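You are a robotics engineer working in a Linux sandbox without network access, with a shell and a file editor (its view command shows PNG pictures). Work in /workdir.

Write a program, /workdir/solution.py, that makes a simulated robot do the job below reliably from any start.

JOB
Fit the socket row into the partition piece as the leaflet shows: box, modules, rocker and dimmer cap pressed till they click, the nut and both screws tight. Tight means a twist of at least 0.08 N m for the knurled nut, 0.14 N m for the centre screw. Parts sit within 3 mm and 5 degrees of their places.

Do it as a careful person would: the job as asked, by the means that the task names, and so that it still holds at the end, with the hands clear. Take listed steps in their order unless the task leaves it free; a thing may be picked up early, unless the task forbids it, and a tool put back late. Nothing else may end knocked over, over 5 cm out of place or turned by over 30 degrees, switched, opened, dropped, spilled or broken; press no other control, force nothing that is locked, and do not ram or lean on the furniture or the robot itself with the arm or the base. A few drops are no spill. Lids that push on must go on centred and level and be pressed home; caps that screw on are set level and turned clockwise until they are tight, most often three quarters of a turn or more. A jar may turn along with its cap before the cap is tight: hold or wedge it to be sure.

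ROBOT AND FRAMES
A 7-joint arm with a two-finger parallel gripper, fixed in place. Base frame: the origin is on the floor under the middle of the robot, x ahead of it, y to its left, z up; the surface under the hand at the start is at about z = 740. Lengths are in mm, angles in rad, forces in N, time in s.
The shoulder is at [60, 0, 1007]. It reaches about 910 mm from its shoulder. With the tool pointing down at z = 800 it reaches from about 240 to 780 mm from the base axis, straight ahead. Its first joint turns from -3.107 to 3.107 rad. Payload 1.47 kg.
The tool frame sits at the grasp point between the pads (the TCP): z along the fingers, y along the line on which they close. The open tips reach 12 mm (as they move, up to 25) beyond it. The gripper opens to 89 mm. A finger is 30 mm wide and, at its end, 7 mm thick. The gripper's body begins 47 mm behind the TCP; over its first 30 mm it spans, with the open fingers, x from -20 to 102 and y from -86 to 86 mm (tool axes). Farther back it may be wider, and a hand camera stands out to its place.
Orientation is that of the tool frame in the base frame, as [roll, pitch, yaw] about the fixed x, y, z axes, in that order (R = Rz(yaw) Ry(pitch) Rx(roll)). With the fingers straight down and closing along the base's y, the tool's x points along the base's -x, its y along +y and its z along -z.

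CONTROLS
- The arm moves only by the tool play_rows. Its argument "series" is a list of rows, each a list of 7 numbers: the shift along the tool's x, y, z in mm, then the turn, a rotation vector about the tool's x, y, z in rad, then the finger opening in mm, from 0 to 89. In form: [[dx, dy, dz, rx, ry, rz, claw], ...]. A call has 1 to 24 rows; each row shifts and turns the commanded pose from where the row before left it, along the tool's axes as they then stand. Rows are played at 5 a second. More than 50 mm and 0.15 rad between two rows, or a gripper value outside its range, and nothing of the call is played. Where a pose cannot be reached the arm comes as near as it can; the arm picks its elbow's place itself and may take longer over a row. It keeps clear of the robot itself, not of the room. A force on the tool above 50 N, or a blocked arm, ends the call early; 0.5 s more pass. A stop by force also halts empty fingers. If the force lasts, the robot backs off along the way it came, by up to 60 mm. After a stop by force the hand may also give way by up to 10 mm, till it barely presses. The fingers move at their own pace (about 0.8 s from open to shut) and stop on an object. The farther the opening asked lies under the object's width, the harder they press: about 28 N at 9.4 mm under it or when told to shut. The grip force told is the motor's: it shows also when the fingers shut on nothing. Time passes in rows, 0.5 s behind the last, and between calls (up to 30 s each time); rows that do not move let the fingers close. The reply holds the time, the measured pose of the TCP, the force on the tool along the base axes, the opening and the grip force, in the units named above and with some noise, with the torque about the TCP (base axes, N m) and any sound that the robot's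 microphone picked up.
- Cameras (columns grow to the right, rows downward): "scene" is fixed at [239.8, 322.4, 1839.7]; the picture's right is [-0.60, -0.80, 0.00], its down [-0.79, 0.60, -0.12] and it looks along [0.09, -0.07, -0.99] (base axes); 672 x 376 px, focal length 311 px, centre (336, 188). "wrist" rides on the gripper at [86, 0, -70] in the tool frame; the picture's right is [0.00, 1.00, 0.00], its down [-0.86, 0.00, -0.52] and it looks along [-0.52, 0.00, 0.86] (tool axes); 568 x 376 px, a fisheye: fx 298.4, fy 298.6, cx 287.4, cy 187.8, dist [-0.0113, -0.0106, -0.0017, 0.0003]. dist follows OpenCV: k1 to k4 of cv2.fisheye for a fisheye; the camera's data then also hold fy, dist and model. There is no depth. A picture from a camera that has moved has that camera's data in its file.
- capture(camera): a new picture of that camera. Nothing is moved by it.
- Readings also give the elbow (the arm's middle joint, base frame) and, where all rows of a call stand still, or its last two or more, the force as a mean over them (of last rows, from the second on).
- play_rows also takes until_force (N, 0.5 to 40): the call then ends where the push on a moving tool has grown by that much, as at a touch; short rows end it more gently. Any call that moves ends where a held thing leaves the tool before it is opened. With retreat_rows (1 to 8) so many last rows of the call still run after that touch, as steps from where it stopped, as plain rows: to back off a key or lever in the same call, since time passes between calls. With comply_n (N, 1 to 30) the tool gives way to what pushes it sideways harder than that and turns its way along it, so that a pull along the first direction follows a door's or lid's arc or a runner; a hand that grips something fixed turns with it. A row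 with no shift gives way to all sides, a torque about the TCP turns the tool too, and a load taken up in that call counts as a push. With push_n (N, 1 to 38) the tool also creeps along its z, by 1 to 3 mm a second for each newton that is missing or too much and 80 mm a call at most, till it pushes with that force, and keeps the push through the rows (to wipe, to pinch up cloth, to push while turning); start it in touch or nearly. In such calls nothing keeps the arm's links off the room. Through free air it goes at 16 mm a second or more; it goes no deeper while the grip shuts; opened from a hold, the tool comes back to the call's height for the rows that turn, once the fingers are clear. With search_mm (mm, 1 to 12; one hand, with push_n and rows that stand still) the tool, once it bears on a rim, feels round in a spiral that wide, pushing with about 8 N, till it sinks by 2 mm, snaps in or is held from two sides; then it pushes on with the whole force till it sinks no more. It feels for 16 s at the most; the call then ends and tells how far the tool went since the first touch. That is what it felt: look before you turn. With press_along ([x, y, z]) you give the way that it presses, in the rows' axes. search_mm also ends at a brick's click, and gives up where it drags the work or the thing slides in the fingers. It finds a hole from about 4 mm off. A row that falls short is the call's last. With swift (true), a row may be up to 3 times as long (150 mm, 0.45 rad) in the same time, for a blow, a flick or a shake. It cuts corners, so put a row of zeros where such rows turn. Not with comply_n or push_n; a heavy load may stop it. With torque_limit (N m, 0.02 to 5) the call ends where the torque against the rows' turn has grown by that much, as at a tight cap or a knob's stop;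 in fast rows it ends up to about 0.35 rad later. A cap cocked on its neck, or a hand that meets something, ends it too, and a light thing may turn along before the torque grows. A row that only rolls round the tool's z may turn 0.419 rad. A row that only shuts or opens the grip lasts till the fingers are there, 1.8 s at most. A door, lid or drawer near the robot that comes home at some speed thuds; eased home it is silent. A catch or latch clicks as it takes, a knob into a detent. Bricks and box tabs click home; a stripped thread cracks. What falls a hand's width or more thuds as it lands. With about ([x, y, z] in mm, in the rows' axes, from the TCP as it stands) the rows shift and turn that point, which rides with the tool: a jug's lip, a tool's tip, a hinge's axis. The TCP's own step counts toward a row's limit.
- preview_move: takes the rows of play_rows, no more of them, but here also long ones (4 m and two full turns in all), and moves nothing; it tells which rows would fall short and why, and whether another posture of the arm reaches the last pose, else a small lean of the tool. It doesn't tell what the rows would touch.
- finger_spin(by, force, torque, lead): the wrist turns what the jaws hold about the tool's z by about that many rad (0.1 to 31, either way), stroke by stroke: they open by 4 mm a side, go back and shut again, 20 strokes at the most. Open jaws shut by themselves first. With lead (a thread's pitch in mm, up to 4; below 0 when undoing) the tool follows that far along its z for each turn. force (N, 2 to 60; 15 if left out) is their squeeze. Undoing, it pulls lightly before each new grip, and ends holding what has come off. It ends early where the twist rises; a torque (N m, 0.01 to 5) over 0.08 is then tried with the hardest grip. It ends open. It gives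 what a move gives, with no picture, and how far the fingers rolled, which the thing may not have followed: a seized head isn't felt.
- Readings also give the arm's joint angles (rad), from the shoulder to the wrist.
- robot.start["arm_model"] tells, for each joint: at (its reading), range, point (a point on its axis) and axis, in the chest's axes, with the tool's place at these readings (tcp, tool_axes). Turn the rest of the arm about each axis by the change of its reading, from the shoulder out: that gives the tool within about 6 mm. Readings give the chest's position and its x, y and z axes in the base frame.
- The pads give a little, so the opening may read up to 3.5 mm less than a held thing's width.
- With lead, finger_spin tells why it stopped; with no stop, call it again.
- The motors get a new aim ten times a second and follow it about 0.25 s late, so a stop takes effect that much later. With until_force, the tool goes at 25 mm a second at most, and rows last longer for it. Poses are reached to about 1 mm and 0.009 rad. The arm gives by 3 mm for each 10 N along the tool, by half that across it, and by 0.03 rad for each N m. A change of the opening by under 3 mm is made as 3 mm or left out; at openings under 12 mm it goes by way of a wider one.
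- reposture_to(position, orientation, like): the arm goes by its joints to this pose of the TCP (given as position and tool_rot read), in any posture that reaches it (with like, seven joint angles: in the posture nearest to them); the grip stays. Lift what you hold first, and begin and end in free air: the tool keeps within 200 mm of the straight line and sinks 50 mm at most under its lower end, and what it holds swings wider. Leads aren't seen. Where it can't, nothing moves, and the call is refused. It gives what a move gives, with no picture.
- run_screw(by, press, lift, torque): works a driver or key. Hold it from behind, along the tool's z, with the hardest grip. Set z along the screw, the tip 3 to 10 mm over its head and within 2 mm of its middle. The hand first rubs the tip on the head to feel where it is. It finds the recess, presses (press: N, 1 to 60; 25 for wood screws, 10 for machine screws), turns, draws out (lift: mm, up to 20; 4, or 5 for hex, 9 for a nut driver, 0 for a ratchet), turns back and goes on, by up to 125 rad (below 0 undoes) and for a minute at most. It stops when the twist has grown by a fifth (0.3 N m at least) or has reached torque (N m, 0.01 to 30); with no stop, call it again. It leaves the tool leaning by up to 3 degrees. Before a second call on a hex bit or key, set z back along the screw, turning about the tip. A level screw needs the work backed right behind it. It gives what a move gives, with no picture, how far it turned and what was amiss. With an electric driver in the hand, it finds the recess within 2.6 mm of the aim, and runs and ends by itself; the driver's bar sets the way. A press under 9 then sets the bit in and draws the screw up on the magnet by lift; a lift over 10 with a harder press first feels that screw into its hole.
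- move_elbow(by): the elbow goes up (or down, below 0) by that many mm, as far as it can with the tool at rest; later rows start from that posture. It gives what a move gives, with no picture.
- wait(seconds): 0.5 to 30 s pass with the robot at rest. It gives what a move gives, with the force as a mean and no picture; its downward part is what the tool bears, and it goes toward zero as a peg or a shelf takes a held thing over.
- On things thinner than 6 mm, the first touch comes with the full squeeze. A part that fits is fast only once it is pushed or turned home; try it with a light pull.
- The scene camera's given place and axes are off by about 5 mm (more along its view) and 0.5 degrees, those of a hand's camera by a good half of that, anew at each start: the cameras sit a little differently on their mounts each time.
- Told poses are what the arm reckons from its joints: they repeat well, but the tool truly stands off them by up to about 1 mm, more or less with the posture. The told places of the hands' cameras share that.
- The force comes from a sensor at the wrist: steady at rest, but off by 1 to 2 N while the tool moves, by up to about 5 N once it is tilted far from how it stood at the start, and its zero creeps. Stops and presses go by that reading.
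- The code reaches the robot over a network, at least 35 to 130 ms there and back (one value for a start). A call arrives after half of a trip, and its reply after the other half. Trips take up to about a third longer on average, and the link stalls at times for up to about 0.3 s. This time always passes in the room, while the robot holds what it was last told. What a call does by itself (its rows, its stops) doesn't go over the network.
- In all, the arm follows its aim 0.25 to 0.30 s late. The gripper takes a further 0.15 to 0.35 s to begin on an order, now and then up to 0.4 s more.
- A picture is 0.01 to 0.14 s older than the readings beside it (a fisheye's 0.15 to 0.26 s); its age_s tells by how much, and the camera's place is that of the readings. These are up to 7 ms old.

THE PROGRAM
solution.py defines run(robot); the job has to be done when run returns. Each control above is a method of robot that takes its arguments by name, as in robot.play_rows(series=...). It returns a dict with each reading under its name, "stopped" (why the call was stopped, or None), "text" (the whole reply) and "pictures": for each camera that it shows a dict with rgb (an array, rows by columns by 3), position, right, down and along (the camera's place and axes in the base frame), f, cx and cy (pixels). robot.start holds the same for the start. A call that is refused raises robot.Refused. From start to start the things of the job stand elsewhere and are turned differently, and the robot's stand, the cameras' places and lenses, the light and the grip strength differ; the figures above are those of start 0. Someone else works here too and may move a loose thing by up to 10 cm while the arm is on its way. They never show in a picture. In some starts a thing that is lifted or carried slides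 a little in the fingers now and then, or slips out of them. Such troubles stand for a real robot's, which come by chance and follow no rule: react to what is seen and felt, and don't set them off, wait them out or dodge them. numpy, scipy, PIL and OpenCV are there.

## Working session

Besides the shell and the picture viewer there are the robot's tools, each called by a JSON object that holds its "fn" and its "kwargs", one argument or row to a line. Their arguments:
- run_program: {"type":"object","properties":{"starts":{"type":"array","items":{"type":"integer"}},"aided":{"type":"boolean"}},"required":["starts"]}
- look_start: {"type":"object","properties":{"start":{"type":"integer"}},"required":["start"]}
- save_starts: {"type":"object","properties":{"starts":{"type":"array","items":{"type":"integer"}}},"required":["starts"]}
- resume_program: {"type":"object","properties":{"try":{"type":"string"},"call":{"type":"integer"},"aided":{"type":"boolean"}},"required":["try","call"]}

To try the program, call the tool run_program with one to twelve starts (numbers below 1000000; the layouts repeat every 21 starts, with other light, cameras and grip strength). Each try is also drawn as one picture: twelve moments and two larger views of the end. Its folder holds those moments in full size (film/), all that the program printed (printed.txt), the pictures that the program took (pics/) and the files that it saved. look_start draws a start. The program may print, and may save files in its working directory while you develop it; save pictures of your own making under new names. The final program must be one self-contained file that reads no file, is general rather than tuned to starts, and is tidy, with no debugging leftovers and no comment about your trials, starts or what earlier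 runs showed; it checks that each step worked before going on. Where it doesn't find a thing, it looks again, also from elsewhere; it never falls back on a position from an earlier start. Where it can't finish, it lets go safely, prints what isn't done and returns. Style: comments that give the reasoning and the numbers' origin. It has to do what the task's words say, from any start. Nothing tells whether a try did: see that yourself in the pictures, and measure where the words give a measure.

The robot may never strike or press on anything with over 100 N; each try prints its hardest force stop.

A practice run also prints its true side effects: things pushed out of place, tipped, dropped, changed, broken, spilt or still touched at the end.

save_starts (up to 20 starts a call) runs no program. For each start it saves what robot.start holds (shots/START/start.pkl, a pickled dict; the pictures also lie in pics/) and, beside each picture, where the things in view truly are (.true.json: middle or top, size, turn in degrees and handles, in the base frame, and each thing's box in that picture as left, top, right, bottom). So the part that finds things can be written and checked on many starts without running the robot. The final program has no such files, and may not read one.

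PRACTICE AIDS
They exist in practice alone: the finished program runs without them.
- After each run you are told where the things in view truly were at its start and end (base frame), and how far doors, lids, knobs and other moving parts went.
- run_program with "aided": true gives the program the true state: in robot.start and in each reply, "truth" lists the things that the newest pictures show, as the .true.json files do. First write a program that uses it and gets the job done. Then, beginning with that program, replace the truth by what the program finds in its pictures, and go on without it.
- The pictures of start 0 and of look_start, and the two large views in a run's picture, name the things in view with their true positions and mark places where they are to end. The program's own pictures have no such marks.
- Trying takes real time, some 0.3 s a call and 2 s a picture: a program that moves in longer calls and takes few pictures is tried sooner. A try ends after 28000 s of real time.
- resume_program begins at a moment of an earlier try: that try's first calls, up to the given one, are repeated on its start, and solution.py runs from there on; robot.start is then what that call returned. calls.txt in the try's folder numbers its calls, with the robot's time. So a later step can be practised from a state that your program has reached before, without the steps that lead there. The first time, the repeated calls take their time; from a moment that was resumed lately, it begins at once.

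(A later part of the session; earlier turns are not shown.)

```bash
cd /workdir && cat src/e_bench.py
```

```text
# ---------------------------------------------------------------- the bench

SCREWS = ("first screw", "second screw")
PARTS = ("box", "frame", "dimmer module", "data module", "power module", "switch module",
         "socket cover", "data cover", "dimmer cover", "rocker", "cap", "nut")
SURE = 0.35       # in close pictures a lost part's true pose has a merit of 0.2 to 0.7, a false one under 0.2
# A camera that looks straight down, the top of its picture toward a level pose's +x.
LOOKING_DOWN = flat(0, 0, 0, -np.pi / 2) @ DOWN


def kind_of(name):
    return "screw" if name in SCREWS else name


def shape_of(name):
    return SHAPES[kind_of(name)]


class Bench:
    """Knows where the things are, and moves and looks without hitting them."""

    def __init__(self, robot):
        self.robot, self.arm = robot, Arm(robot)
        self.chain = self.arm.chain
        self.mount = np.eye(4)
        self.camera = inv(self.arm.pose) @ View(robot.start["pictures"]["wrist"]).told
        self.level = 740.                    # the task's figure, until the partition is touched
        self.at = {}                         # name: pose, of all that is known and not in the hand
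        self.last = {}                       # where things were last that have to be looked for
        self.fitted, self.outline = set(), None
        self.held, self.in_hand = None, None  # the name of what is in the hand, and its pose from the tool
        self.grip, self.gripped = None, 0.   # how it was taken, and the opening then

    def solids(self, *but):
        found = [T @ shape_of(name).solids for name, T in self.at.items() if name not in but]
        return np.concatenate(found) if found else np.zeros((0, 4, 4))

    def stands(self, T):
        """Whether a pose is level on the bench."""
        return T[2, 2] > np.cos(2 * DEG) and T[2, 3] < self.level + 3

    def carried(self, T):
        return T @ self.in_hand @ shape_of(self.held).solids if self.held else np.zeros((0, 4, 4))

    def links(self, q):
        """The forearm and the wrist, which are about 100 mm thick."""
        _, points, _ = self.chain.forward(q)
        return np.array([beam(points[3], points[4], 50), beam(points[4], points[6], 45)])

    def room(self, q, solids):
        """How far the arm, the hand and its load are from everything at these joints."""
        T = self.chain.forward(q)[0]
        moving = np.concatenate([T @ hand(self.arm.width), self.carried(T), self.links(q)])
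        return min(clearance(moving, solids), lowest(moving) - self.level)

    def aloft(self, q):
        """Joints for the tool pulled in and up, over everything, with the same bearing and roll."""
        bearing = self.chain.polar(self.chain.forward(q)[0])[1]
        x, y = self.chain.shoulder[:2] + 400 * np.array([np.cos(bearing), np.sin(bearing)])
        high = self.chain.solve(flat(x, y, self.level + 380 + 130 * (self.held == "driver"), bearing) @ DOWN)
        return np.r_[high[:6], q[6]]

    def ways(self, goal):
        """The ways by the joints that leave room enough: the direct one, then ever higher ones."""
        start, solids = self.arm.joints, self.solids()
        wanted = min(25, 0.8 * self.room(start, solids), 0.8 * self.room(goal, solids))
        higher = ([self.chain.solve(raised(self.chain.forward(q)[0], rise), q) for q in (start, goal)] for rise in (40, 80, 160))
        for stops in ([], *higher, [self.aloft(goal)], [self.aloft(start)]):
            way = [start, *(q for q in stops if q is not None), goal]
            if all(self.room(a + (b - a) * share, solids) >= wanted for a, b in zip(way, way[1:])
                   for share in np.linspace(0, 1, 3 + int(np.abs(b - a).max() / 0.1))):
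                yield way[1:-1]

    def carry(self, way, end):
        """The robot's own moves are so fast that a part which slips is thrown. Rows of 25 mm
        follow the same way at 125 mm a second, so that it just drops."""
        poses = [self.arm.aim]
        for a, b in zip(way, way[1:]):
            for share in np.linspace(0, 1, 2 + int(np.abs(b - a).max() / 0.005))[1:]:
                T = self.chain.forward(a + (b - a) * share)[0]
                step = inv(poses[-1]) @ T
                if norm(step[:3, 3]) > 22 or norm(turn_of(step)) > 0.12 or share == 1:
                    poses.append(T)
        poses[-1] = end
        for first in range(1, len(poses), 6):
            if self.arm.play(poses[first:first + 6]):
                raise Trouble("the arm was stopped on its way")
            # Rows let the elbow drift to the side, where the way has not been checked for it.
            if abs(self.arm.joints[2]) > 0.6:
                self.arm.call("move_elbow", by=100)
        # The joints set the elbow right on top. A mirrored arm is only turned back with an empty hand.
        if not self.arm.mirrored:
            with suppress(Refusal):
                self.arm.swing(end, way[-1])

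    def stand_up(self):
        """From an odd posture the joints find no way or a wide one, so rows bring the tool high up first."""
        arm, q = self.arm, self.aloft(self.arm.joints)
        T = self.chain.forward(q)[0]
        arm.lift(40)
        arm.line(T, step=25)
        with suppress(Refusal):
            arm.swing(T, q)

    def travel(self, T):
        """Go to a pose in free air."""
        arm, goal = self.arm, self.chain.solve(T)
        if goal is None:
            raise Trouble("a pose is out of reach")
        for count, skip in enumerate((0, 0, 1, 3)):
            if count or (arm.mirrored and not self.held):
                self.stand_up()
            stops = next(islice(self.ways(goal), skip, None), [self.aloft(arm.joints), self.aloft(goal)])
            if self.held:
                return self.carry([arm.joints, *stops, goal], T)
            with suppress(Refusal):
                for q in stops:
                    arm.swing(self.chain.forward(q)[0], q)
                return arm.swing(T, goal)
        raise Trouble("the arm finds no way")

    def snap(self):
        """A wrist picture. It may be 0.26 s old and the arm 0.3 s late, so stand first. The
        camera is placed from the tool, against which its own told place wanders by a mm."""
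        self.arm.play([], still=1)
        reply = self.robot.capture(camera="wrist")
        view = View(reply["pictures"]["wrist"], self.arm.pose, self.arm.width, self.camera).mounted(self.mount)
        keep(view, self.held, reply.get("truth"))
        return view

    def look(self, point, height, heading=0.):
        """A picture of a point from that far above, or None. Where the arm cannot bring the
        camera straight over it, the camera leans."""
        frame, solids = flat(*point[:2], self.level, self.chain.polar(pose(point))[1] + heading), self.solids()
        for lean in np.array([0, 10, -10, 20, -20, 30, -30, 40, -40]) * DEG:
            T = frame @ pose((-height * np.tan(lean), 0, height), (0, -lean, 0)) @ LOOKING_DOWN @ inv(self.camera)
            q = self.chain.solve(T)
            if q is not None and self.room(q, solids) > 20:
                with suppress(Trouble):
                    self.travel(T)
                    view = self.snap()
                    return view.meter(self.at["partition"]) if "partition" in self.at else view
        return None

    def look_at(self, points, height):
        return [view for view in (self.look(point, height) for point in points) if view]

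    def look_over(self, frame, xs, ys, height):
        """Pictures of a grid of points, taken to and fro."""
        return self.look_at(apply(frame, [(x, y, 0) for row, y in enumerate(ys) for x in xs[::(-1) ** row]]), height)

    def blockers(self, view, *but):
        return np.concatenate([self.solids(*but), self.carried(view.tool)])

    def shows(self, view, name):
        """Whether enough of a thing is in sight to measure it; a screw has to show whole."""
        points = np.vstack(ScrewFit.PARTS) if name in SCREWS else shape_of(name).edges[:, :3]
        return view.sees(apply(self.at[name], points), self.solids(name)).mean() > (0.95 if name in SCREWS else 0.4)

    def refit(self, name, view, spread=LYING, reach=8.):
        """Correct a thing's place from a picture. False if it is not where it was."""
        shape, blockers = shape_of(name), self.blockers(view, name)
        fit = ScrewFit(self.at[name], view) if name in SCREWS else Fit(shape, self.at[name], [view], spread, reach, blockers)
        # Moved along its length, the box still meets its long edges, which are two thirds of all.
        there = fit.good(0.8) if name == "box" and self.stands(self.at[name]) else fit.good()
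        if there:
            self.at[name] = fit.pose if name in SCREWS else squared(shape, fit, [view], blockers)
        return there

    def calibrate(self):
        """The told camera pose is off by some mm. Pictures of the partition from four rolls of
        the wrist show by how much, but for the height, which a light touch gives."""
        arm, views, centre = self.arm, [], self.at["partition"]
        bearing = self.chain.polar(centre)[1]
        for roll in (-130, -45, 45, 130):
            self.travel(flat(*centre[:2, 3], self.level + 195, bearing + roll * DEG) @ DOWN)
            views.append(self.snap().mounted(np.eye(4)).meter(centre))
        # Each picture alone puts it off to another side, by up to 15 mm; their mean is about right.
        shape, spread = SHAPES["partition"], np.array([15, 15, 5, 0.003, 0.003, 0.1])
        guesses = [centre @ pose((x, y, 0)) for x, y in product((-15, 0, 15), repeat=2)]
        seen = [max((Fit(shape, guess, [view], spread * (1, 1, 1, 3, 3, 1), 10.) for guess in guesses),
                    key=lambda fit: fit.strength).pose for view in views]
        centre = flat(*np.mean(seen, 0)[:2, 3], self.level, yaw_of(centre))
        shift = np.mean([(centre - T)[:3, 3] @ view.told[:3, :3] for view, T in zip(views, seen)], 0)
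        fit = Fit(shape, centre, views, spread, 8., mount=(pose(shift), MOUNT))
        over = flat(*fit.pose[:2, 3], self.level + BOARD + tip(20), yaw_of(fit.pose)) @ flat(0, -55, 0, np.pi / 2) @ DOWN
        self.travel(raised(over, 60))
        arm.grip(20)
        arm.line(raised(over, 12), until_force=3)
        if not arm.line(raised(over, -12), step=1.5, until_force=3):
            raise Trouble("the partition was not felt where it was seen")
        self.level = arm.pose[2, 3] - tip(20) - BOARD
        arm.lift(60)
        arm.grip(89)
        spread[2] = 0.05
        fit = Fit(shape, flat(*fit.pose[:2, 3], self.level, yaw_of(fit.pose)), views, spread, 6., mount=(fit.mount, MOUNT))
        if not fit.good(0.7):
            raise Trouble("the partition does not fit its pictures")
        self.mount, self.at["partition"] = fit.mount, flat(*fit.pose[:2, 3], self.level, yaw_of(fit.pose))
        say("mount", self.mount[:3, 3], turn_of(self.mount) / DEG, self.level, fit.share, turn_of(fit.pose) / DEG)
        return views

    def find_partition(self):
        """From 560 mm up the fisheye takes in all that the arm can reach in one direction."""
        self.arm.lift(max(0, self.level + 380 - self.arm.pose[2, 3]))
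        for bearing in np.array([0, 40, -40, 80, -80]) * DEG:
            frame = flat(*self.chain.shoulder[:2], self.level, bearing) @ pose((480, 0, 0))
            view = self.look(frame[:3, 3], 560)
            if view:
                survey = Survey([view], frame, (400, 620), 3.)
                view.meter(next(survey.matches(SHAPES["partition"]))[1])
                T = survey.find("partition", least=0.4)
                if T is not None:
                    # Its x runs to the right as the leaflet is read, from the robot's side.
                    away = (T[:3, 3] - self.chain.shoulder) @ T[:3, 1] > 0
                    self.at["partition"] = flat(*T[:2, 3], self.level, yaw_of(T) + np.pi * (not away))
                    return
        raise Trouble("the partition is not found")

    def spot(self, name, survey, least=0.1):
        """Search a survey for a thing, with all that is known left out of it. Gives whether it is there."""
        self.at.pop(name, None)
        survey.cover(self.solids())
        if name not in SCREWS:
            T = survey.find(name, self.solids(), least)
            if T is not None:
                self.at[name] = T
            return T is not None
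        # From afar a screw is a speck. A close look shows whether it is one, and how it lies.
        near = (T for T in survey.brass_spots() if self.chain.polar(T)[0] < 860)
        for T in islice(near, 6):
            for heading in (0, 50 * DEG, -50 * DEG):
                view = self.look(T[:3, 3], 215, heading)
                if view and view.sees(raised(T, 3)[None, :3, 3], self.solids())[0]:
                    fit = ScrewFit(T, view)
                    if fit.good():
                        self.at[name] = fit.pose
                        return True
                    break
        return False

    def spot_driver(self, survey):
        """Search a survey for the driver as it stands in its block. If it is not there, both stay as they were known."""
        known = {name: self.at.pop(name) for name in ("driver", "tool block") if name in self.at}
        found = self.spot("tool block", survey)
        self.at.update({"driver": self.at["tool block"]} if found else known)
        return found

    def survey_bench(self, shift=0., height=400.):
        """Twelve pictures cover the bench as far as the arm reaches; from 400 mm up the fingers
        stay over the leaflet and the driver."""
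        return self.look_over(self.at["partition"] @ pose((shift, shift, 0)), (-380, -140, 100, 320), (-150, 20, 190), height)

    @property
    def whole(self):
        """The middle and the half sizes of the bench, as far as it is searched."""
        return self.at["partition"] @ pose((-20, 50, 0)), (500, 330)

    def explore(self):
        """Find the tall things first, so that the camera can then be calibrated lower down."""
        self.find_partition()
        views = []
        for shift, height in ((0, 400), (-50, 440), (50, 440)):
            views += self.survey_bench(shift, height)
            behind = Survey(views, self.at["partition"] @ pose((0, 230, 0)), (450, 150))
            if self.spot("leaflet", behind) and self.spot_driver(Survey(views, *self.whole)):
                break
        else:
            raise Trouble("the leaflet or the driver is not found")
        views += self.calibrate()
        survey = Survey([view.mounted(self.mount) for view in views], *self.whole)
        self.spot_driver(survey)
        for name in PARTS:
            self.spot(name, survey)
        for name in ("hand driver", "strip"):
            self.spot(name, survey, 0.3)
        for name in SCREWS:
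            self.spot(name, survey)
        for name in (*PARTS, *SCREWS):
            if name not in self.at:
                # It may be hidden by another part, and is looked for again when its turn comes.
                with suppress(Trouble):
                    self.find_again(name)
        self.outline = cv2.convexHull(np.float32([T[:2, 3] for T in self.at.values()]))
        for name, T in self.at.items(): R = inv(self.at['partition']) @ T; say('at', name, R[:3, 3], round(yaw_of(R) / DEG))

    def lose(self, name):
        self.last[name] = self.at.pop(name)

    def account_for(self, name):
        """Find what has been lost sight of, so that nothing unknown lies in the way."""
        for other in set(self.last) - {name}:
            with suppress(Trouble):
                self.find_again(other)
        if name not in self.at:
            self.find_again(name)

    def check_round(self, name, view):
        """Correct a thing's place from a picture, and see whether the parts round it still lie
        as they did; someone may have moved one. Gives whether all is as known."""
        for other in set(PARTS) & set(self.at) - self.fitted - {name}:
            T, shape = self.at[other], shape_of(other)
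            blockers = self.solids(other)
            if norm((T - self.at[name])[:2, 3]) < 200 and view.sees(apply(T, shape.edges[:, :3]), blockers).mean() > 0.8:
                fit = Fit(shape, T, [view], LYING, 4., blockers)
                if fit.count >= 20 and not fit.good(0.3):
                    say('moved?', other, fit.share)
                    self.lose(other)
        if not self.refit(name, view):
            self.lose(name)
        return not self.last

    def on_bench(self, T, margin=10.):
        """What lies between the things that were found at first is bench."""
        return self.outline is None or cv2.pointPolygonTest(self.outline, tuple(T[:2, 3]), True) > -margin

    def sightings(self, name, views, frame, half):
        """Look for a lost part in these pictures, then closely at the likeliest places. Gives the merit and pose found at each."""
        shape = shape_of(name)
        search = Search(shape, self.level, [(shape_of(other), T) for other, T in self.at.items()],
                        self.solids(*set(self.at) - self.fitted - {"partition"}))
        for place in islice((T for T in search.places(views, frame, half) if self.on_bench(T, 110)), 4):
            # Pictures from three sides give the height.
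            self.at[name], middle = place, shape.middle(place)
            sides = middle + 65 * np.array([(1, 0, 0), (-0.5, 0.87, 0), (-0.5, -0.87, 0)])
            close = self.look_at(sides, middle[2] - self.level + 230)
            del self.at[name]
            fit = search.best(close + views, place)
            say('close', middle, 'merit %.2f' % fit.merit, 'share %.2f' % fit.share, shape.middle(fit.pose), 'tilt %.0f' % (np.arccos(fit.pose[2, 2]) / DEG))
            # Of a true pose over 0.85 of the edges are met, of a false one in clutter under 0.77.
            merit = fit.merit + fit.share - 0.85
            yield merit, self.settled(name, fit.pose, close or views)
            if merit > SURE:
                return

    def settled(self, name, T, views):
        """A part that is about upright on the bench stands on it; the smaller it is, the less exactly its
        tilt shows. The nut is alike from both sides."""
        shape = shape_of(name)
        if name == "nut" and T[2, 2] < 0:
            T = T @ pose((0, 0, shape.height), (np.pi, 0, 0))
        middle, tilt = shape.middle(T), max(6 * DEG, 5.5 / shape.length)
        if T[2, 2] > np.cos(tilt) and middle[2] < self.level + shape.height / 2 + 2.5 and name != "driver":
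            return Fit(shape, flat(*middle[:2], self.level, yaw_of(T)), views, LYING, 3., self.solids()).pose
        return raised(T, max(0, self.level - lowest(T @ shape.solids)))

    def areas(self, last):
        """Pictures, middle and half sizes of ever wider searches, each with the merit that ends the search."""
        if last is not None:
            frame = flat(*last[:2, 3], self.level, yaw_of(self.at["partition"]))
            yield self.look_over(frame, (-70, 70), (-70, 70), 330) + self.look_over(frame, [0], [0], 330), frame, (240, 240), 0.22
        yield self.survey_bench(30, 400), *self.whole, 0.15
        yield self.survey_bench(-40, 330), *self.whole, 0.1

    def find_again(self, name):
        """Look round where a thing was last, then over the whole bench, from new places each time."""
        self.arm.grip(89)
        found, last = [(0, None)], self.last.pop(name, None)
        # If the driver still stands somewhere, lower looks would knock it over.
        if name == "driver" and self.spot_driver(Survey(self.survey_bench(), *self.whole)):
            return
        for views, frame, half, enough in self.areas(last):
            if name in SCREWS:
                if self.spot(name, Survey(views, frame, half)):
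                    return
            elif views:
                found += self.sightings(name, views, frame, half)
                merit, T = max(found, key=lambda sighting: sighting[0])
                if merit > enough:
                    self.at[name] = T
                    return
        raise Trouble(f"the {name} is not found")
```

```bash
cd /workdir && cat src/d_survey.py
```

```text
# ---------------------------------------------------------------- finding things

def tone(rgb, wood):
    """A colour against the bench's: log of red / green, of blue / green, and of green. That
    takes out the camera's colour cast and exposure."""
    red, green, blue = np.moveaxis(np.log((rgb + 10) / (wood + 10)), -1, 0)
    return np.stack([red - green, blue - green, green], -1)


class Survey:
    """Pictures from above, laid over each other on a grid round a level pose. An edge falls on
    the same cell in all of them only when the grid is set at its height."""

    def __init__(self, views, frame, half, cell=1.5):
        self.views, self.frame, self.cell = views, frame, cell
        x, y = (np.arange(-size, size, cell) for size in half)
        self.corner, self.grid = np.array([x[0], y[0]]), np.stack([*np.meshgrid(x, y), np.zeros((len(y), len(x)))], -1)
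        self.cover(())

    def cover(self, solids, outlines=()):
        """Leave out of the pictures what is known already: solids whole, and of things that may
        bear the one sought, which are given as shape and pose, the edges."""
        self.clear, self.spectra = [view.clear(solids) for view in self.views], {}
        for view in self.views:
            view.explain(outlines)

    def place(self, row, column, yaw=0.):
        return self.frame @ flat(*(self.corner + self.cell * np.array([column, row])), 0, yaw)

    def layers(self, height):
        """Each picture's pixels on the grid, with a weight that falls off with distance and slant."""
        points = apply(self.frame, self.grid + height * UP)
        for view, clear in zip(self.views, self.clear):
            pixels = view.project(points)
            steep = (view.eye[2] - points[..., 2]) / np.linalg.norm(points - view.eye, axis=-1)
            yield view, pixels, (view.sample(pixels, clear) > 0.9) * np.maximum(steep - 0.5, 0) ** 2

    def spectrum(self, height):
        """Edges as complex numbers with twice their angle, so that dark-light and light-dark
        count alike. They saturate from a step of 5 grey levels a cell, above the wood's grain."""
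        if height not in self.spectra:
            total, weights = 0, 0.01
            for view, pixels, weight in self.layers(height):
                image = view.sample(pixels)
                slope = cv2.Sobel(image, -1, 1, 0, scale=1 / 8) + 1j * cv2.Sobel(image, -1, 0, 1, scale=1 / 8)
                edge = (slope ** 2).mean(2)
                total, weights = total + weight * view.sample(pixels, view.new) * edge / (np.abs(edge) + 25), weights + weight
            self.spectra[height] = fft2((total / weights).astype(np.complex64))
        return self.spectra[height]

    def matches(self, shape, rest=np.eye(4), count=8, rises=(0,)):
        """The poses where the most of a shape's edges are met, as it rests so on the grid or is
        raised from there. Each height costs a layer, so several rises get coarser layers."""
        edges = apply_edges(rest, shape.edges)
        edges = edges[shape.showing(rest, 5e3 * UP) & (np.abs(edges[:, 5]) < 0.8)]
        step = 3 if len(rises) == 1 else 10
        heights = np.round(edges[:, 2] / step) * step
        levels, counts = np.unique(heights, return_counts=True)
        levels = levels[np.argsort(-counts, kind="stable")[:6]]
        spectra = np.array([[self.spectrum(level + rise) for level in levels] for rise in rises])
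        size, (layer, sample) = self.grid.shape[:2], np.nonzero(levels[:, None] == heights)
        best, best_yaw = np.full((len(rises), *size), -1.), np.zeros((len(rises), *size))
        first, last = shape.turn if rest[2, 2] > 0.999 else (0, 359)
        for yaw in np.arange(first * DEG, last * DEG + 1e-3, 2 * self.cell / np.linalg.norm(edges[sample, :2], axis=1).max()):
            turned = apply_edges(flat(0, 0, 0, yaw), edges[sample])
            columns, rows = np.round(turned[:, :2] / self.cell).astype(int).T
            pattern = np.zeros(spectra.shape[1:], np.complex64)
            np.add.at(pattern, (layer, rows % size[0], columns % size[1]), -np.exp(2j * np.arctan2(turned[:, 4], turned[:, 3])))
            score = ifft2((spectra * fft2(pattern).conj()).sum(1)).real / len(sample)
            best, best_yaw = np.maximum(best, score), np.where(score > best, yaw, best_yaw)
        for _ in range(count):
            index, row, column = peak = np.unravel_index(best.argmax(), best.shape)
            yield best[peak], raised(self.place(row, column, best_yaw[peak]) @ rest, rises[index])
            near = int(max(12, shape.width / 3 * (len(rises) > 1)) / self.cell)
            best[:, max(0, row - near):row + near + 1, max(0, column - near):column + near + 1] = -1

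    def tone_at(self, points):
        """The colour at some points; the median over the pictures sets glare aside."""
        tones = []
        for view, clear in zip(self.views, self.clear):
            pixels = view.project(points)[None]
            shown = view.sample(pixels, clear)[0] > 0.9
            if shown.mean() > 0.6 and norm((points.mean(0) - view.eye)[:2]) < 1.1 * (view.eye[2] - points[0, 2]):
                tones.append(np.median(tone(view.sample(pixels)[0, shown], view.wood), 0))
        return np.median(tones, 0) if tones else np.full(3, 9.)

    def off_colour(self, shape, T):
        """Glare and shade change the brightness most, and strong colours more than pale ones."""
        return norm((self.tone_at(apply(T, shape.face)) - shape.tone) * (1, 1, 0.25)) / (0.3 + norm(shape.tone[:2]))

    def nearest(self, T):
        return sorted(self.views, key=lambda view: norm((view.eye - T[:3, 3]) * (1, 1, 0.5)))[:4]

    def find(self, name, blockers=(), least=0.1):
        """Where a thing stands on the bench, or None. Edges propose places and the colour picks among them."""
        shape = SHAPES[name]
        merit, T = max(((score - self.off_colour(shape, T), T) for score, T in self.matches(shape)), key=lambda pair: pair[0])
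        fit = Fit(shape, T, self.nearest(T), LYING, 4 * shape.slack + 1, blockers)
        say('find', name, 'merit %.2f' % merit, 'share %.2f' % fit.share, fit.count)
        return squared(shape, fit, self.nearest(T), blockers) if merit > least and fit.good(0.45) else None

    def tumbled_matches(self, shape, step):
        """Scores and poses for rolls so many degrees apart and at all heights, the likeliest
        first. A long part cannot rise much at one end; a square one's other leans repeat these."""
        pitches = (0,) if shape.round else (0, -22, 22) if shape.length == shape.width else range(-18, 19, 6)
        found = []
        for roll, pitch in product(np.arange(0, 181, step), pitches):
            rest = pose(turn=(0, pitch * DEG, 0)) @ pose(turn=(roll * DEG, 0, 0))
            rest = raised(rest, -lowest(rest @ shape.solids))
            found += [(score - 0.5 * self.off_colour(shape, T), T) for score, T in self.matches(shape, rest, 10, range(0, 90, 10))]
        return sorted(found, key=lambda pair: -pair[0])

    def brass_spots(self, height=3):
        """Places of brassy spots as small as a screw, the plainest first. What is brassy over more
        than 16 mm counts against a spot, for the orange box is so too and may have been moved."""
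        total, weights = 0, 1e-4
        for view, pixels, weight in self.layers(height):
            brass = np.maximum(brassness(view.sample(pixels)) - brassness(view.wood), 0)
            brass = cv2.GaussianBlur(brass.astype(np.float32), (0, 0), 2 / self.cell)
            wide = cv2.morphologyEx(brass, cv2.MORPH_OPEN, np.ones((int(16 / self.cell),) * 2))
            total, weights = total + weight * (brass - 2 * wide), weights + weight
        spot = (total / weights).astype(np.float32)
        # A screw gives 0.35 to 0.65 where it is in full view.
        while spot.max() > 0.12:
            row, column = np.unravel_index(spot.argmax(), spot.shape)
            say('brass spot', spot.max(), self.corner + self.cell * np.array([column, row]))
            yield self.place(row, column)
            cv2.circle(spot, (int(column), int(row)), int(12 / self.cell), 0, -1)


class Search:
    """Looks for a part that may have landed on any side and on anything. known holds the shape
    and pose of what may bear it; of those, the fixed solids cannot have given way."""

    def __init__(self, shape, level, known, fixed):
        self.shape, self.level, self.known = shape.tumbled, level, known
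        self.solids = np.concatenate([T @ other.solids for other, T in known])
        # Thin pins may stick through a part's hole.
        self.fixed = fixed[np.median(np.linalg.norm(fixed[:, :3, :3], axis=1), axis=1) > 5.5]

    def survey(self, views, frame, half, cell):
        """The leaflet's drawings are left out, since they show the parts too."""
        survey = Survey(views, frame, half, cell)
        survey.cover([solid for other, T in self.known if other is SHAPES["leaflet"] for solid in T @ other.solids], self.known)
        return survey

    def matches(self, survey, step):
        return (T for _, T in survey.tumbled_matches(self.shape, step) if clearance(T @ self.shape.solids, self.fixed) > -12)

    def places(self, views, frame, half):
        """The poses of the best matches, one for each place. From afar the place is surer than the lean."""
        found = []
        for T in self.matches(self.survey(views, frame, half, np.clip(self.shape.length / 25, 1.5, 3.5)), 30):
            if all(norm((self.shape.middle(T) - self.shape.middle(other))[:2]) > 30 for other in found):
                found.append(T)
                yield T

    def best(self, views, place):
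        """The best fit near a place."""
        length = self.shape.length
        frame = flat(*self.shape.middle(place)[:2], self.level)
        survey = self.survey(views, frame, (min(0.9 * length, 0.5 * length + 45) + 20,) * 2, np.clip(length / 35, 0.8, 3.5))
        guesses = [place, *islice(self.matches(survey, 15), 20)]
        fits = sorted((self.judged(survey, T, 7.) for T in guesses), key=lambda fit: -fit.merit)
        return max((self.polished(survey, fit.pose) for fit in fits[:3]), key=lambda fit: fit.merit)

    def judged(self, survey, guess, reach):
        fit = Fit(self.shape, guess, survey.nearest(guess), TUMBLED, reach, self.fixed)
        own = fit.pose @ self.shape.solids
        floats = min(clearance(own, self.solids), lowest(own) - self.level)
        sunk = -min(clearance(own, self.fixed), lowest(own) - self.level)
        # Grain and stray edges give a strength of 0.2 anywhere; more samples above that tell more.
        evidence = (fit.strength - 0.2) * np.sqrt(fit.count / (2 * self.shape.samples))
        fit.merit = evidence - 0.2 * survey.off_colour(self.shape, fit.pose) - 0.02 * max(floats - 1, sunk - 1, 0)
        return fit

    def polished(self, survey, guess):
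        """Close parallel edges catch a fit, so it is shaken: tipped, raised and turned over."""
        fit, height = self.judged(survey, guess, 5.), self.shape.height
        shakes = [pose(turn=sign * 0.12 * axis) for sign in (-1, 1) for axis in np.eye(3)[:2]] + [pose(5 * UP), pose(-5 * UP)]
        for _ in range(3):
            before, middle = fit.merit, pose(self.shape.middle(fit.pose))
            guesses = [middle @ shake @ inv(middle) @ fit.pose for shake in shakes]
            guesses += [fit.pose @ pose((0, 0, height), (np.pi, 0, 0)), fit.pose @ flat(0, 0, 0, np.pi / 2)]
            fit = max([fit] + [self.judged(survey, guess, 4.) for guess in guesses], key=lambda fit: fit.merit)
            if fit.merit < before + 0.01:
                break
        return fit


def squared(shape, fit, views, blockers):
    """Of a module's or cover's fit and that of it turned by a quarter, the pose of the better."""
    if shape.length == shape.width > 50 and shape.turn[1] == 180 and upright(fit.pose):
        other = Fit(shape, fit.pose @ flat(0, 0, 0, np.pi / 2), views, LYING / 100, 2., blockers)
        say('   squared', fit.strength, other.strength)
        fit = other if other.strength > fit.strength + 0.003 else fit
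    return fit.pose
```

```bash
cd /workdir && ls runs/075_start154 && grep -n "find " runs/075_start154/trace.txt | head -40; cat dev/trace.py
```

```text
calls.txt
film
film.png
fit001_partition.jpg
fit002_partition.jpg
fit003_partition.jpg
fit004_partition.jpg
fit005_nut.jpg
fit006_nut.jpg
fit007_nut.jpg
fit008_nut.jpg
fit009_nut.jpg
fit010_nut.jpg
fit011_nut.jpg
fit012_nut.jpg
fit013_nut.jpg
fit014_nut.jpg
fit015_nut.jpg
fit016_nut.jpg
fit017_nut.jpg
fit018_nut.jpg
fit019_nut.jpg
fit020_nut.jpg
fit021_nut.jpg
fit022_nut.jpg
fit023_nut.jpg
fit024_nut.jpg
fit025_nut.jpg
fit026_nut.jpg
fit027_nut.jpg
fit028_nut.jpg
fit029_nut.jpg
fit030_nut.jpg
fit031_nut.jpg
fit032_nut.jpg
fit033_nut.jpg
fit034_nut.jpg
fit035_nut.jpg
fit036_nut.jpg
fit037_nut.jpg
fit038_nut.jpg
fit039_nut.jpg
fit040_nut.jpg
fit041_nut.jpg
fit042_box.jpg
fit043_box.jpg
fit044_box.jpg
fit045_box.jpg
fit046_box.jpg
fit047_box.jpg
fit048_box.jpg
fit049_box.jpg
fit050_box.jpg
fit051_box.jpg
fit052_box.jpg
fit053_box.jpg
fit054_box.jpg
fit055_partition.jpg
fit056_box.jpg
fit057_box.jpg
fit058_box.jpg
fit059_box.jpg
fit060_box.jpg
fit061_box.jpg
fit062_box.jpg
fit063_power_module.jpg
fit064_power_module.jpg
fit065_power_module.jpg
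fit066_power_module.jpg
fit067_power_module.jpg
fit068_power_module.jpg
fit069_power_module.jpg
fit070_power_module.jpg
fit071_power_module.jpg
fit072_power_module.jpg
fit073_power_module.jpg
fit074_power_module.jpg
fit075_power_module.jpg
fit076_power_module.jpg
fit077_power_module.jpg
fit078_power_module.jpg
fit079_power_module.jpg
fit080_power_module.jpg
fit081_power_module.jpg
fit082_power_module.jpg
fit083_power_module.jpg
fit084_power_module.jpg
fit085_power_module.jpg
fit086_power_module.jpg
fit087_power_module.jpg
fit088_power_module.jpg
fit089_power_module.jpg
fit090_power_module.jpg
fit091_power_module.jpg
fit092_power_module.jpg
fit093_power_module.jpg
fit094_power_module.jpg
fit095_power_module.jpg
fit096_power_module.jpg
fit097_power_module.jpg
fit098_power_module.jpg
fit099_power_module.jpg
fit100_partition.jpg
fit101_power_module.jpg
fit102_data_module.jpg
fit103_data_module.jpg
fit104_data_module.jpg
fit105_data_module.jpg
fit106_data_module.jpg
fit107_data_module.jpg
fit108_data_module.jpg
fit109_data_module.jpg
fit110_data_module.jpg
fit111_data_module.jpg
fit112_data_module.jpg
fit113_data_module.jpg
fit114_data_module.jpg
fit115_data_module.jpg
fit116_data_module.jpg
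fit117_data_module.jpg
fit118_data_module.jpg
fit119_data_module.jpg
fit120_data_module.jpg
fit121_data_module.jpg
fit122_data_module.jpg
fit123_data_module.jpg
fit124_data_module.jpg
fit125_data_module.jpg
fit126_data_module.jpg
fit127_partition.jpg
fit128_data_module.jpg
fit129_switch_module.jpg
fit130_switch_module.jpg
fit131_switch_module.jpg
fit132_switch_module.jpg
fit133_switch_module.jpg
fit134_switch_module.jpg
fit135_switch_module.jpg
fit136_switch_module.jpg
fit137_switch_module.jpg
fit138_switch_module.jpg
fit139_switch_module.jpg
fit140_switch_module.jpg
fit141_switch_module.jpg
fit142_switch_module.jpg
fit143_switch_module.jpg
fit144_switch_module.jpg
fit145_switch_module.jpg
fit146_switch_module.jpg
fit147_switch_module.jpg
fit148_switch_module.jpg
fit149_switch_module.jpg
fit150_switch_module.jpg
fit151_switch_module.jpg
fit152_switch_module.jpg
fit153_switch_module.jpg
fit154_switch_module.jpg
fit155_switch_module.jpg
fit156_switch_module.jpg
fit157_switch_module.jpg
fit158_switch_module.jpg
fit159_switch_module.jpg
fit160_switch_module.jpg
fit161_partition.jpg
fit162_switch_module.jpg
fit163_dimmer_module.jpg
fit164_dimmer_module.jpg
fit165_dimmer_module.jpg
fit166_dimmer_module.jpg
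fit167_dimmer_module.jpg
fit168_dimmer_module.jpg
fit169_dimmer_module.jpg
fit170_dimmer_module.jpg
fit171_dimmer_module.jpg
fit172_dimmer_module.jpg
fit173_dimmer_module.jpg
fit174_dimmer_module.jpg
fit175_dimmer_module.jpg
fit176_dimmer_module.jpg
fit177_dimmer_module.jpg
fit178_dimmer_module.jpg
fit179_dimmer_module.jpg
fit180_dimmer_module.jpg
fit181_dimmer_module.jpg
fit182_dimmer_module.jpg
fit183_dimmer_module.jpg
fit184_dimmer_module.jpg
fit185_dimmer_module.jpg
fit186_dimmer_module.jpg
fit187_partition.jpg
fit188_dimmer_module.jpg
fit189_frame.jpg
fit190_frame.jpg
fit191_frame.jpg
fit192_frame.jpg
fit193_frame.jpg
fit194_frame.jpg
fit195_frame.jpg
fit196_frame.jpg
fit197_frame.jpg
fit198_frame.jpg
fit199_frame.jpg
fit200_frame.jpg
fit201_frame.jpg
fit202_frame.jpg
fit203_frame.jpg
fit204_frame.jpg
fit205_frame.jpg
fit206_frame.jpg
fit207_frame.jpg
fit208_frame.jpg
fit209_frame.jpg
fit210_frame.jpg
fit211_frame.jpg
fit212_frame.jpg
fit213_frame.jpg
fit214_frame.jpg
fit215_frame.jpg
fit216_frame.jpg
fit217_frame.jpg
fit218_frame.jpg
fit219_frame.jpg
fit220_frame.jpg
fit221_frame.jpg
fit222_frame.jpg
fit223_frame.jpg
fit224_frame.jpg
fit225_frame.jpg
fit226_frame.jpg
fit227_frame.jpg
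fit228_frame.jpg
fit229_frame.jpg
fit230_frame.jpg
fit231_frame.jpg
fit232_frame.jpg
fit233_frame.jpg
fit234_frame.jpg
fit235_frame.jpg
fit236_frame.jpg
fit237_frame.jpg
fit238_frame.jpg
fit239_frame.jpg
fit240_frame.jpg
fit241_frame.jpg
fit242_frame.jpg
fit243_partition.jpg
fit244_frame.jpg
fit245_frame.jpg
fit246_frame.jpg
fit247_frame.jpg
fit248_frame.jpg
fit249_frame.jpg
fit250_frame.jpg
fit251_socket_cover.jpg
fit252_socket_cover.jpg
fit253_socket_cover.jpg
fit254_socket_cover.jpg
fit255_socket_cover.jpg
fit256_socket_cover.jpg
fit257_socket_cover.jpg
fit258_socket_cover.jpg
fit259_socket_cover.jpg
fit260_partition.jpg
fit261_socket_cover.jpg
fit262_socket_cover.jpg
fit263_socket_cover.jpg
fit264_socket_cover.jpg
fit265_socket_cover.jpg
fit266_socket_cover.jpg
fit267_socket_cover.jpg
fit268_socket_cover.jpg
fit269_socket_cover.jpg
fit270_data_cover.jpg
fit271_data_cover.jpg
fit272_data_cover.jpg
fit273_data_cover.jpg
fit274_data_cover.jpg
fit275_data_cover.jpg
fit276_data_cover.jpg
fit277_data_cover.jpg
fit278_data_cover.jpg
fit279_partition.jpg
fit280_data_cover.jpg
fit281_data_cover.jpg
fit282_data_cover.jpg
fit283_data_cover.jpg
fit284_data_cover.jpg
fit285_driver.jpg
fit286_driver.jpg
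fit287_driver.jpg
fit288_driver.jpg
fit289_driver.jpg
fit290_driver.jpg
fit291_driver.jpg
fit292_driver.jpg
fit293_driver.jpg
fit294_driver.jpg
fit295_driver.jpg
fit296_driver.jpg
fit297_driver.jpg
fit298_driver.jpg
fit299_driver.jpg
fit300_driver.jpg
fit301_driver.jpg
fit302_driver.jpg
fit303_driver.jpg
fit304_driver.jpg
fit305_driver.jpg
fit306_driver.jpg
fit307_driver.jpg
fit308_partition.jpg
fit309_driver.jpg
fit310_driver.jpg
fit311_driver.jpg
fit312_driver.jpg
fit313_partition.jpg
fit314_driver.jpg
fit315_driver.jpg
fit316_driver.jpg
fit317_driver.jpg
fit318_rocker.jpg
fit319_rocker.jpg
fit320_rocker.jpg
fit321_rocker.jpg
fit322_rocker.jpg
fit323_rocker.jpg
fit324_rocker.jpg
fit325_rocker.jpg
fit326_rocker.jpg
fit327_partition.jpg
fit328_rocker.jpg
fit329_rocker.jpg
fit330_dimmer_cover.jpg
fit331_dimmer_cover.jpg
fit332_dimmer_cover.jpg
fit333_dimmer_cover.jpg
fit334_dimmer_cover.jpg
fit335_dimmer_cover.jpg
fit336_dimmer_cover.jpg
fit337_dimmer_cover.jpg
fit338_dimmer_cover.jpg
fit339_partition.jpg
fit340_dimmer_cover.jpg
fit341_dimmer_cover.jpg
fit342_dimmer_cover.jpg
fit343_dimmer_cover.jpg
fit344_dimmer_cover.jpg
fit345_dimmer_cover.jpg
fit346_dimmer_cover.jpg
fit347_dimmer_cover.jpg
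fit348_dimmer_cover.jpg
fit349_nut.jpg
fit350_nut.jpg
fit351_nut.jpg
fit352_nut.jpg
fit353_nut.jpg
fit354_nut.jpg
fit355_nut.jpg
fit356_nut.jpg
fit357_nut.jpg
fit358_nut.jpg
fit359_nut.jpg
fit360_nut.jpg
fit361_nut.jpg
fit362_nut.jpg
fit363_nut.jpg
fit364_nut.jpg
fit365_nut.jpg
fit366_nut.jpg
fit367_nut.jpg
fit368_nut.jpg
fit369_nut.jpg
fit370_nut.jpg
fit371_nut.jpg
fit372_nut.jpg
fit373_nut.jpg
fit374_nut.jpg
fit375_nut.jpg
fit376_nut.jpg
fit377_nut.jpg
fit378_nut.jpg
fit379_nut.jpg
fit380_nut.jpg
fit381_nut.jpg
fit382_nut.jpg
fit383_nut.jpg
fit384_nut.jpg
fit385_nut.jpg
fit386_partition.jpg
fit387_nut.jpg
fit388_nut.jpg
fit389_nut.jpg
fit390_nut.jpg
fit391_nut.jpg
fit392_cap.jpg
fit393_cap.jpg
fit394_cap.jpg
fit395_cap.jpg
fit396_cap.jpg
fit397_cap.jpg
fit398_cap.jpg
fit399_cap.jpg
fit400_cap.jpg
fit401_partition.jpg
fit402_cap.jpg
fit403_cap.jpg
fit404_cap.jpg
fit405_cap.jpg
fit406_cap.jpg
pics
printed.txt
solution.py
state_clearing_the_opening.pkl
state_finding_the_parts.pkl
state_the_box.pkl
state_the_cap.pkl
state_the_data_cover's_screw.pkl
state_the_data_cover.pkl
state_the_data_module.pkl
state_the_dimmer_cover.pkl
state_the_dimmer_module.pkl
state_the_frame.pkl
state_the_nut.pkl
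state_the_power_module.pkl
state_the_rocker.pkl
state_the_socket_cover's_screw.pkl
state_the_socket_cover.pkl
state_the_switch_module.pkl
state_tightening_the_screws.pkl
state_trouble112.pkl
state_trouble1125.pkl
state_trouble225.pkl
state_trouble338.pkl
state_trouble626.pkl
trace.txt
views.pkl
6:find partition merit 0.75 share 0.99 250
43:find leaflet merit 0.63 share 0.69 240
44:find tool block merit -0.39 share 0.68 338
81:find leaflet merit 0.63 share 0.82 240
82:find tool block merit -0.39 share 0.63 591
119:find leaflet merit 0.59 share 0.72 240
120:find tool block merit -0.43 share 0.51 623
129:find partition merit 0.77 share 0.91 251
166:find leaflet merit 0.63 share 0.94 240
167:find tool block merit -0.40 share 0.63 336
204:find leaflet merit 0.61 share 0.84 240
205:find tool block merit -0.39 share 0.69 558
242:find leaflet merit 0.57 share 0.75 240
243:find tool block merit -0.42 share 0.53 626
252:find partition merit 0.75 share 0.90 250
289:find leaflet merit 0.62 share 0.80 240
290:find tool block merit -0.39 share 0.63 335
327:find leaflet merit 0.62 share 0.82 240
328:find tool block merit -0.39 share 0.68 584
365:find leaflet merit 0.58 share 0.71 240
366:find tool block merit -0.43 share 0.54 625
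375:find partition merit 0.76 share 0.98 250
412:find leaflet merit 0.64 share 0.70 240
413:find tool block merit 0.32 share 0.82 364
433:find tool block merit 0.38 share 0.77 371
434:find box merit 0.62 share 0.98 1096
435:find frame merit 0.81 share 0.58 1135
436:find dimmer module merit 0.62 share 0.81 471
438:find data module merit 0.69 share 0.82 576
440:find power module merit 0.66 share 0.75 401
442:find switch module merit 0.67 share 0.73 514
444:find socket cover merit 0.65 share 0.84 355
446:find data cover merit 0.63 share 0.78 496
448:find dimmer cover merit 0.87 share 0.72 165
449:find rocker merit 0.70 share 0.95 162
451:find cap merit 0.53 share 0.83 229
452:find nut merit 0.67 share 0.99 123
453:find hand driver merit 0.54 share 0.92 330
454:find strip merit 0.51 share 0.94 180
import pickle as _pk, re as _re, os as _os
np.set_printoptions(precision=2, suppress=True, linewidth=200)
_LOG = open('trace.txt', 'w') if _os.path.basename(_os.getcwd()) not in ('dev', 'workdir', 'src') else open(_os.devnull, 'w')
_N = [0]
_VIEWS = []
_DRAW = [True]
def say(*a):
    print(*a, file=_LOG, flush=True)
def _short(t):
    t=t.replace('the force on the tool changed by as much as was asked; the commanded pose now lies on the row\'s line, as far along as the tool got','FORCE')
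    return _re.sub(r'mean force: \[.*?\]','',t)[:400]
def trace(arm, control, arguments):
    _N[0] += 1
    r = arm.reply
    extra = [l for l in r['text'].split('\n') if not _re.match(r'(time_s|position|tool_rot|contact_force|moment|width|grasp_force|joint|elbow|chest)', l)]
    opt = {k: v for k, v in arguments.items() if k not in ('series','position','like','orientation')}
    say('  #%d' % _N[0], control if control != 'play_rows' else 'rows%d' % len(arguments['series']), opt or '', 't', r['time_s'], r['position'], 'F', r['contact_force'], 'w', r['width'], r['grasp_force'], 'j3 %.2f' % r['joint angles'][2], _short(' | '.join(extra)))
_FITS = [0]
def trace_fit(fit, shape, views, seen):
    if not _DRAW[0] or len(views) > 1 or __import__("sys")._getframe(2).f_code.co_name in ("check_round","squared","<genexpr>"): return
    _FITS[0] += 1
    v = views[0]; shown, pixels, normal, found = seen[0]
    im = cv2.resize(v.data['rgb'][..., ::-1], None, fx=2, fy=2, interpolation=cv2.INTER_CUBIC)
    P = v.project(apply(fit.pose, shape.edges[shown, :3]))
    for q, p, n, f in zip(P, pixels, normal, found):
        ok = f > 4 and abs((q - p) @ n) < 0.8
        cv2.circle(im, tuple(int(k) for k in (q + .5) * 2), 1, (0, 255, 0) if ok else (255, 0, 255), -1)
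    name = [k for k, s in [*SHAPES.items(), *HELD.items()] if s is shape or s.tumbled is shape][:1]
    cv2.imwrite('fit%03d_%s.jpg' % (_FITS[0], name[0].replace(' ', '_') if name else 'x'), im)
    say('   fit', _FITS[0], name, fit.pose[:3, 3], turn_of(fit.pose) / DEG, 'share %.2f n %d str %.2f' % (fit.share, fit.count, fit.strength))
def keep(view, tag, truth=None):
    _N[0] += 1
    _VIEWS.append(dict(pic=view.data, tool=view.tool, opening=getattr(view, 'opening', 0), camera=view.camera, tag=tag, call=_N[0], truth=truth))
    say('  #%d' % _N[0], 'capture', len(_VIEWS) - 1, tag)
def dump(**more):
    _pk.dump(dict(views=_VIEWS, **more), open('views.pkl', 'wb'))
```

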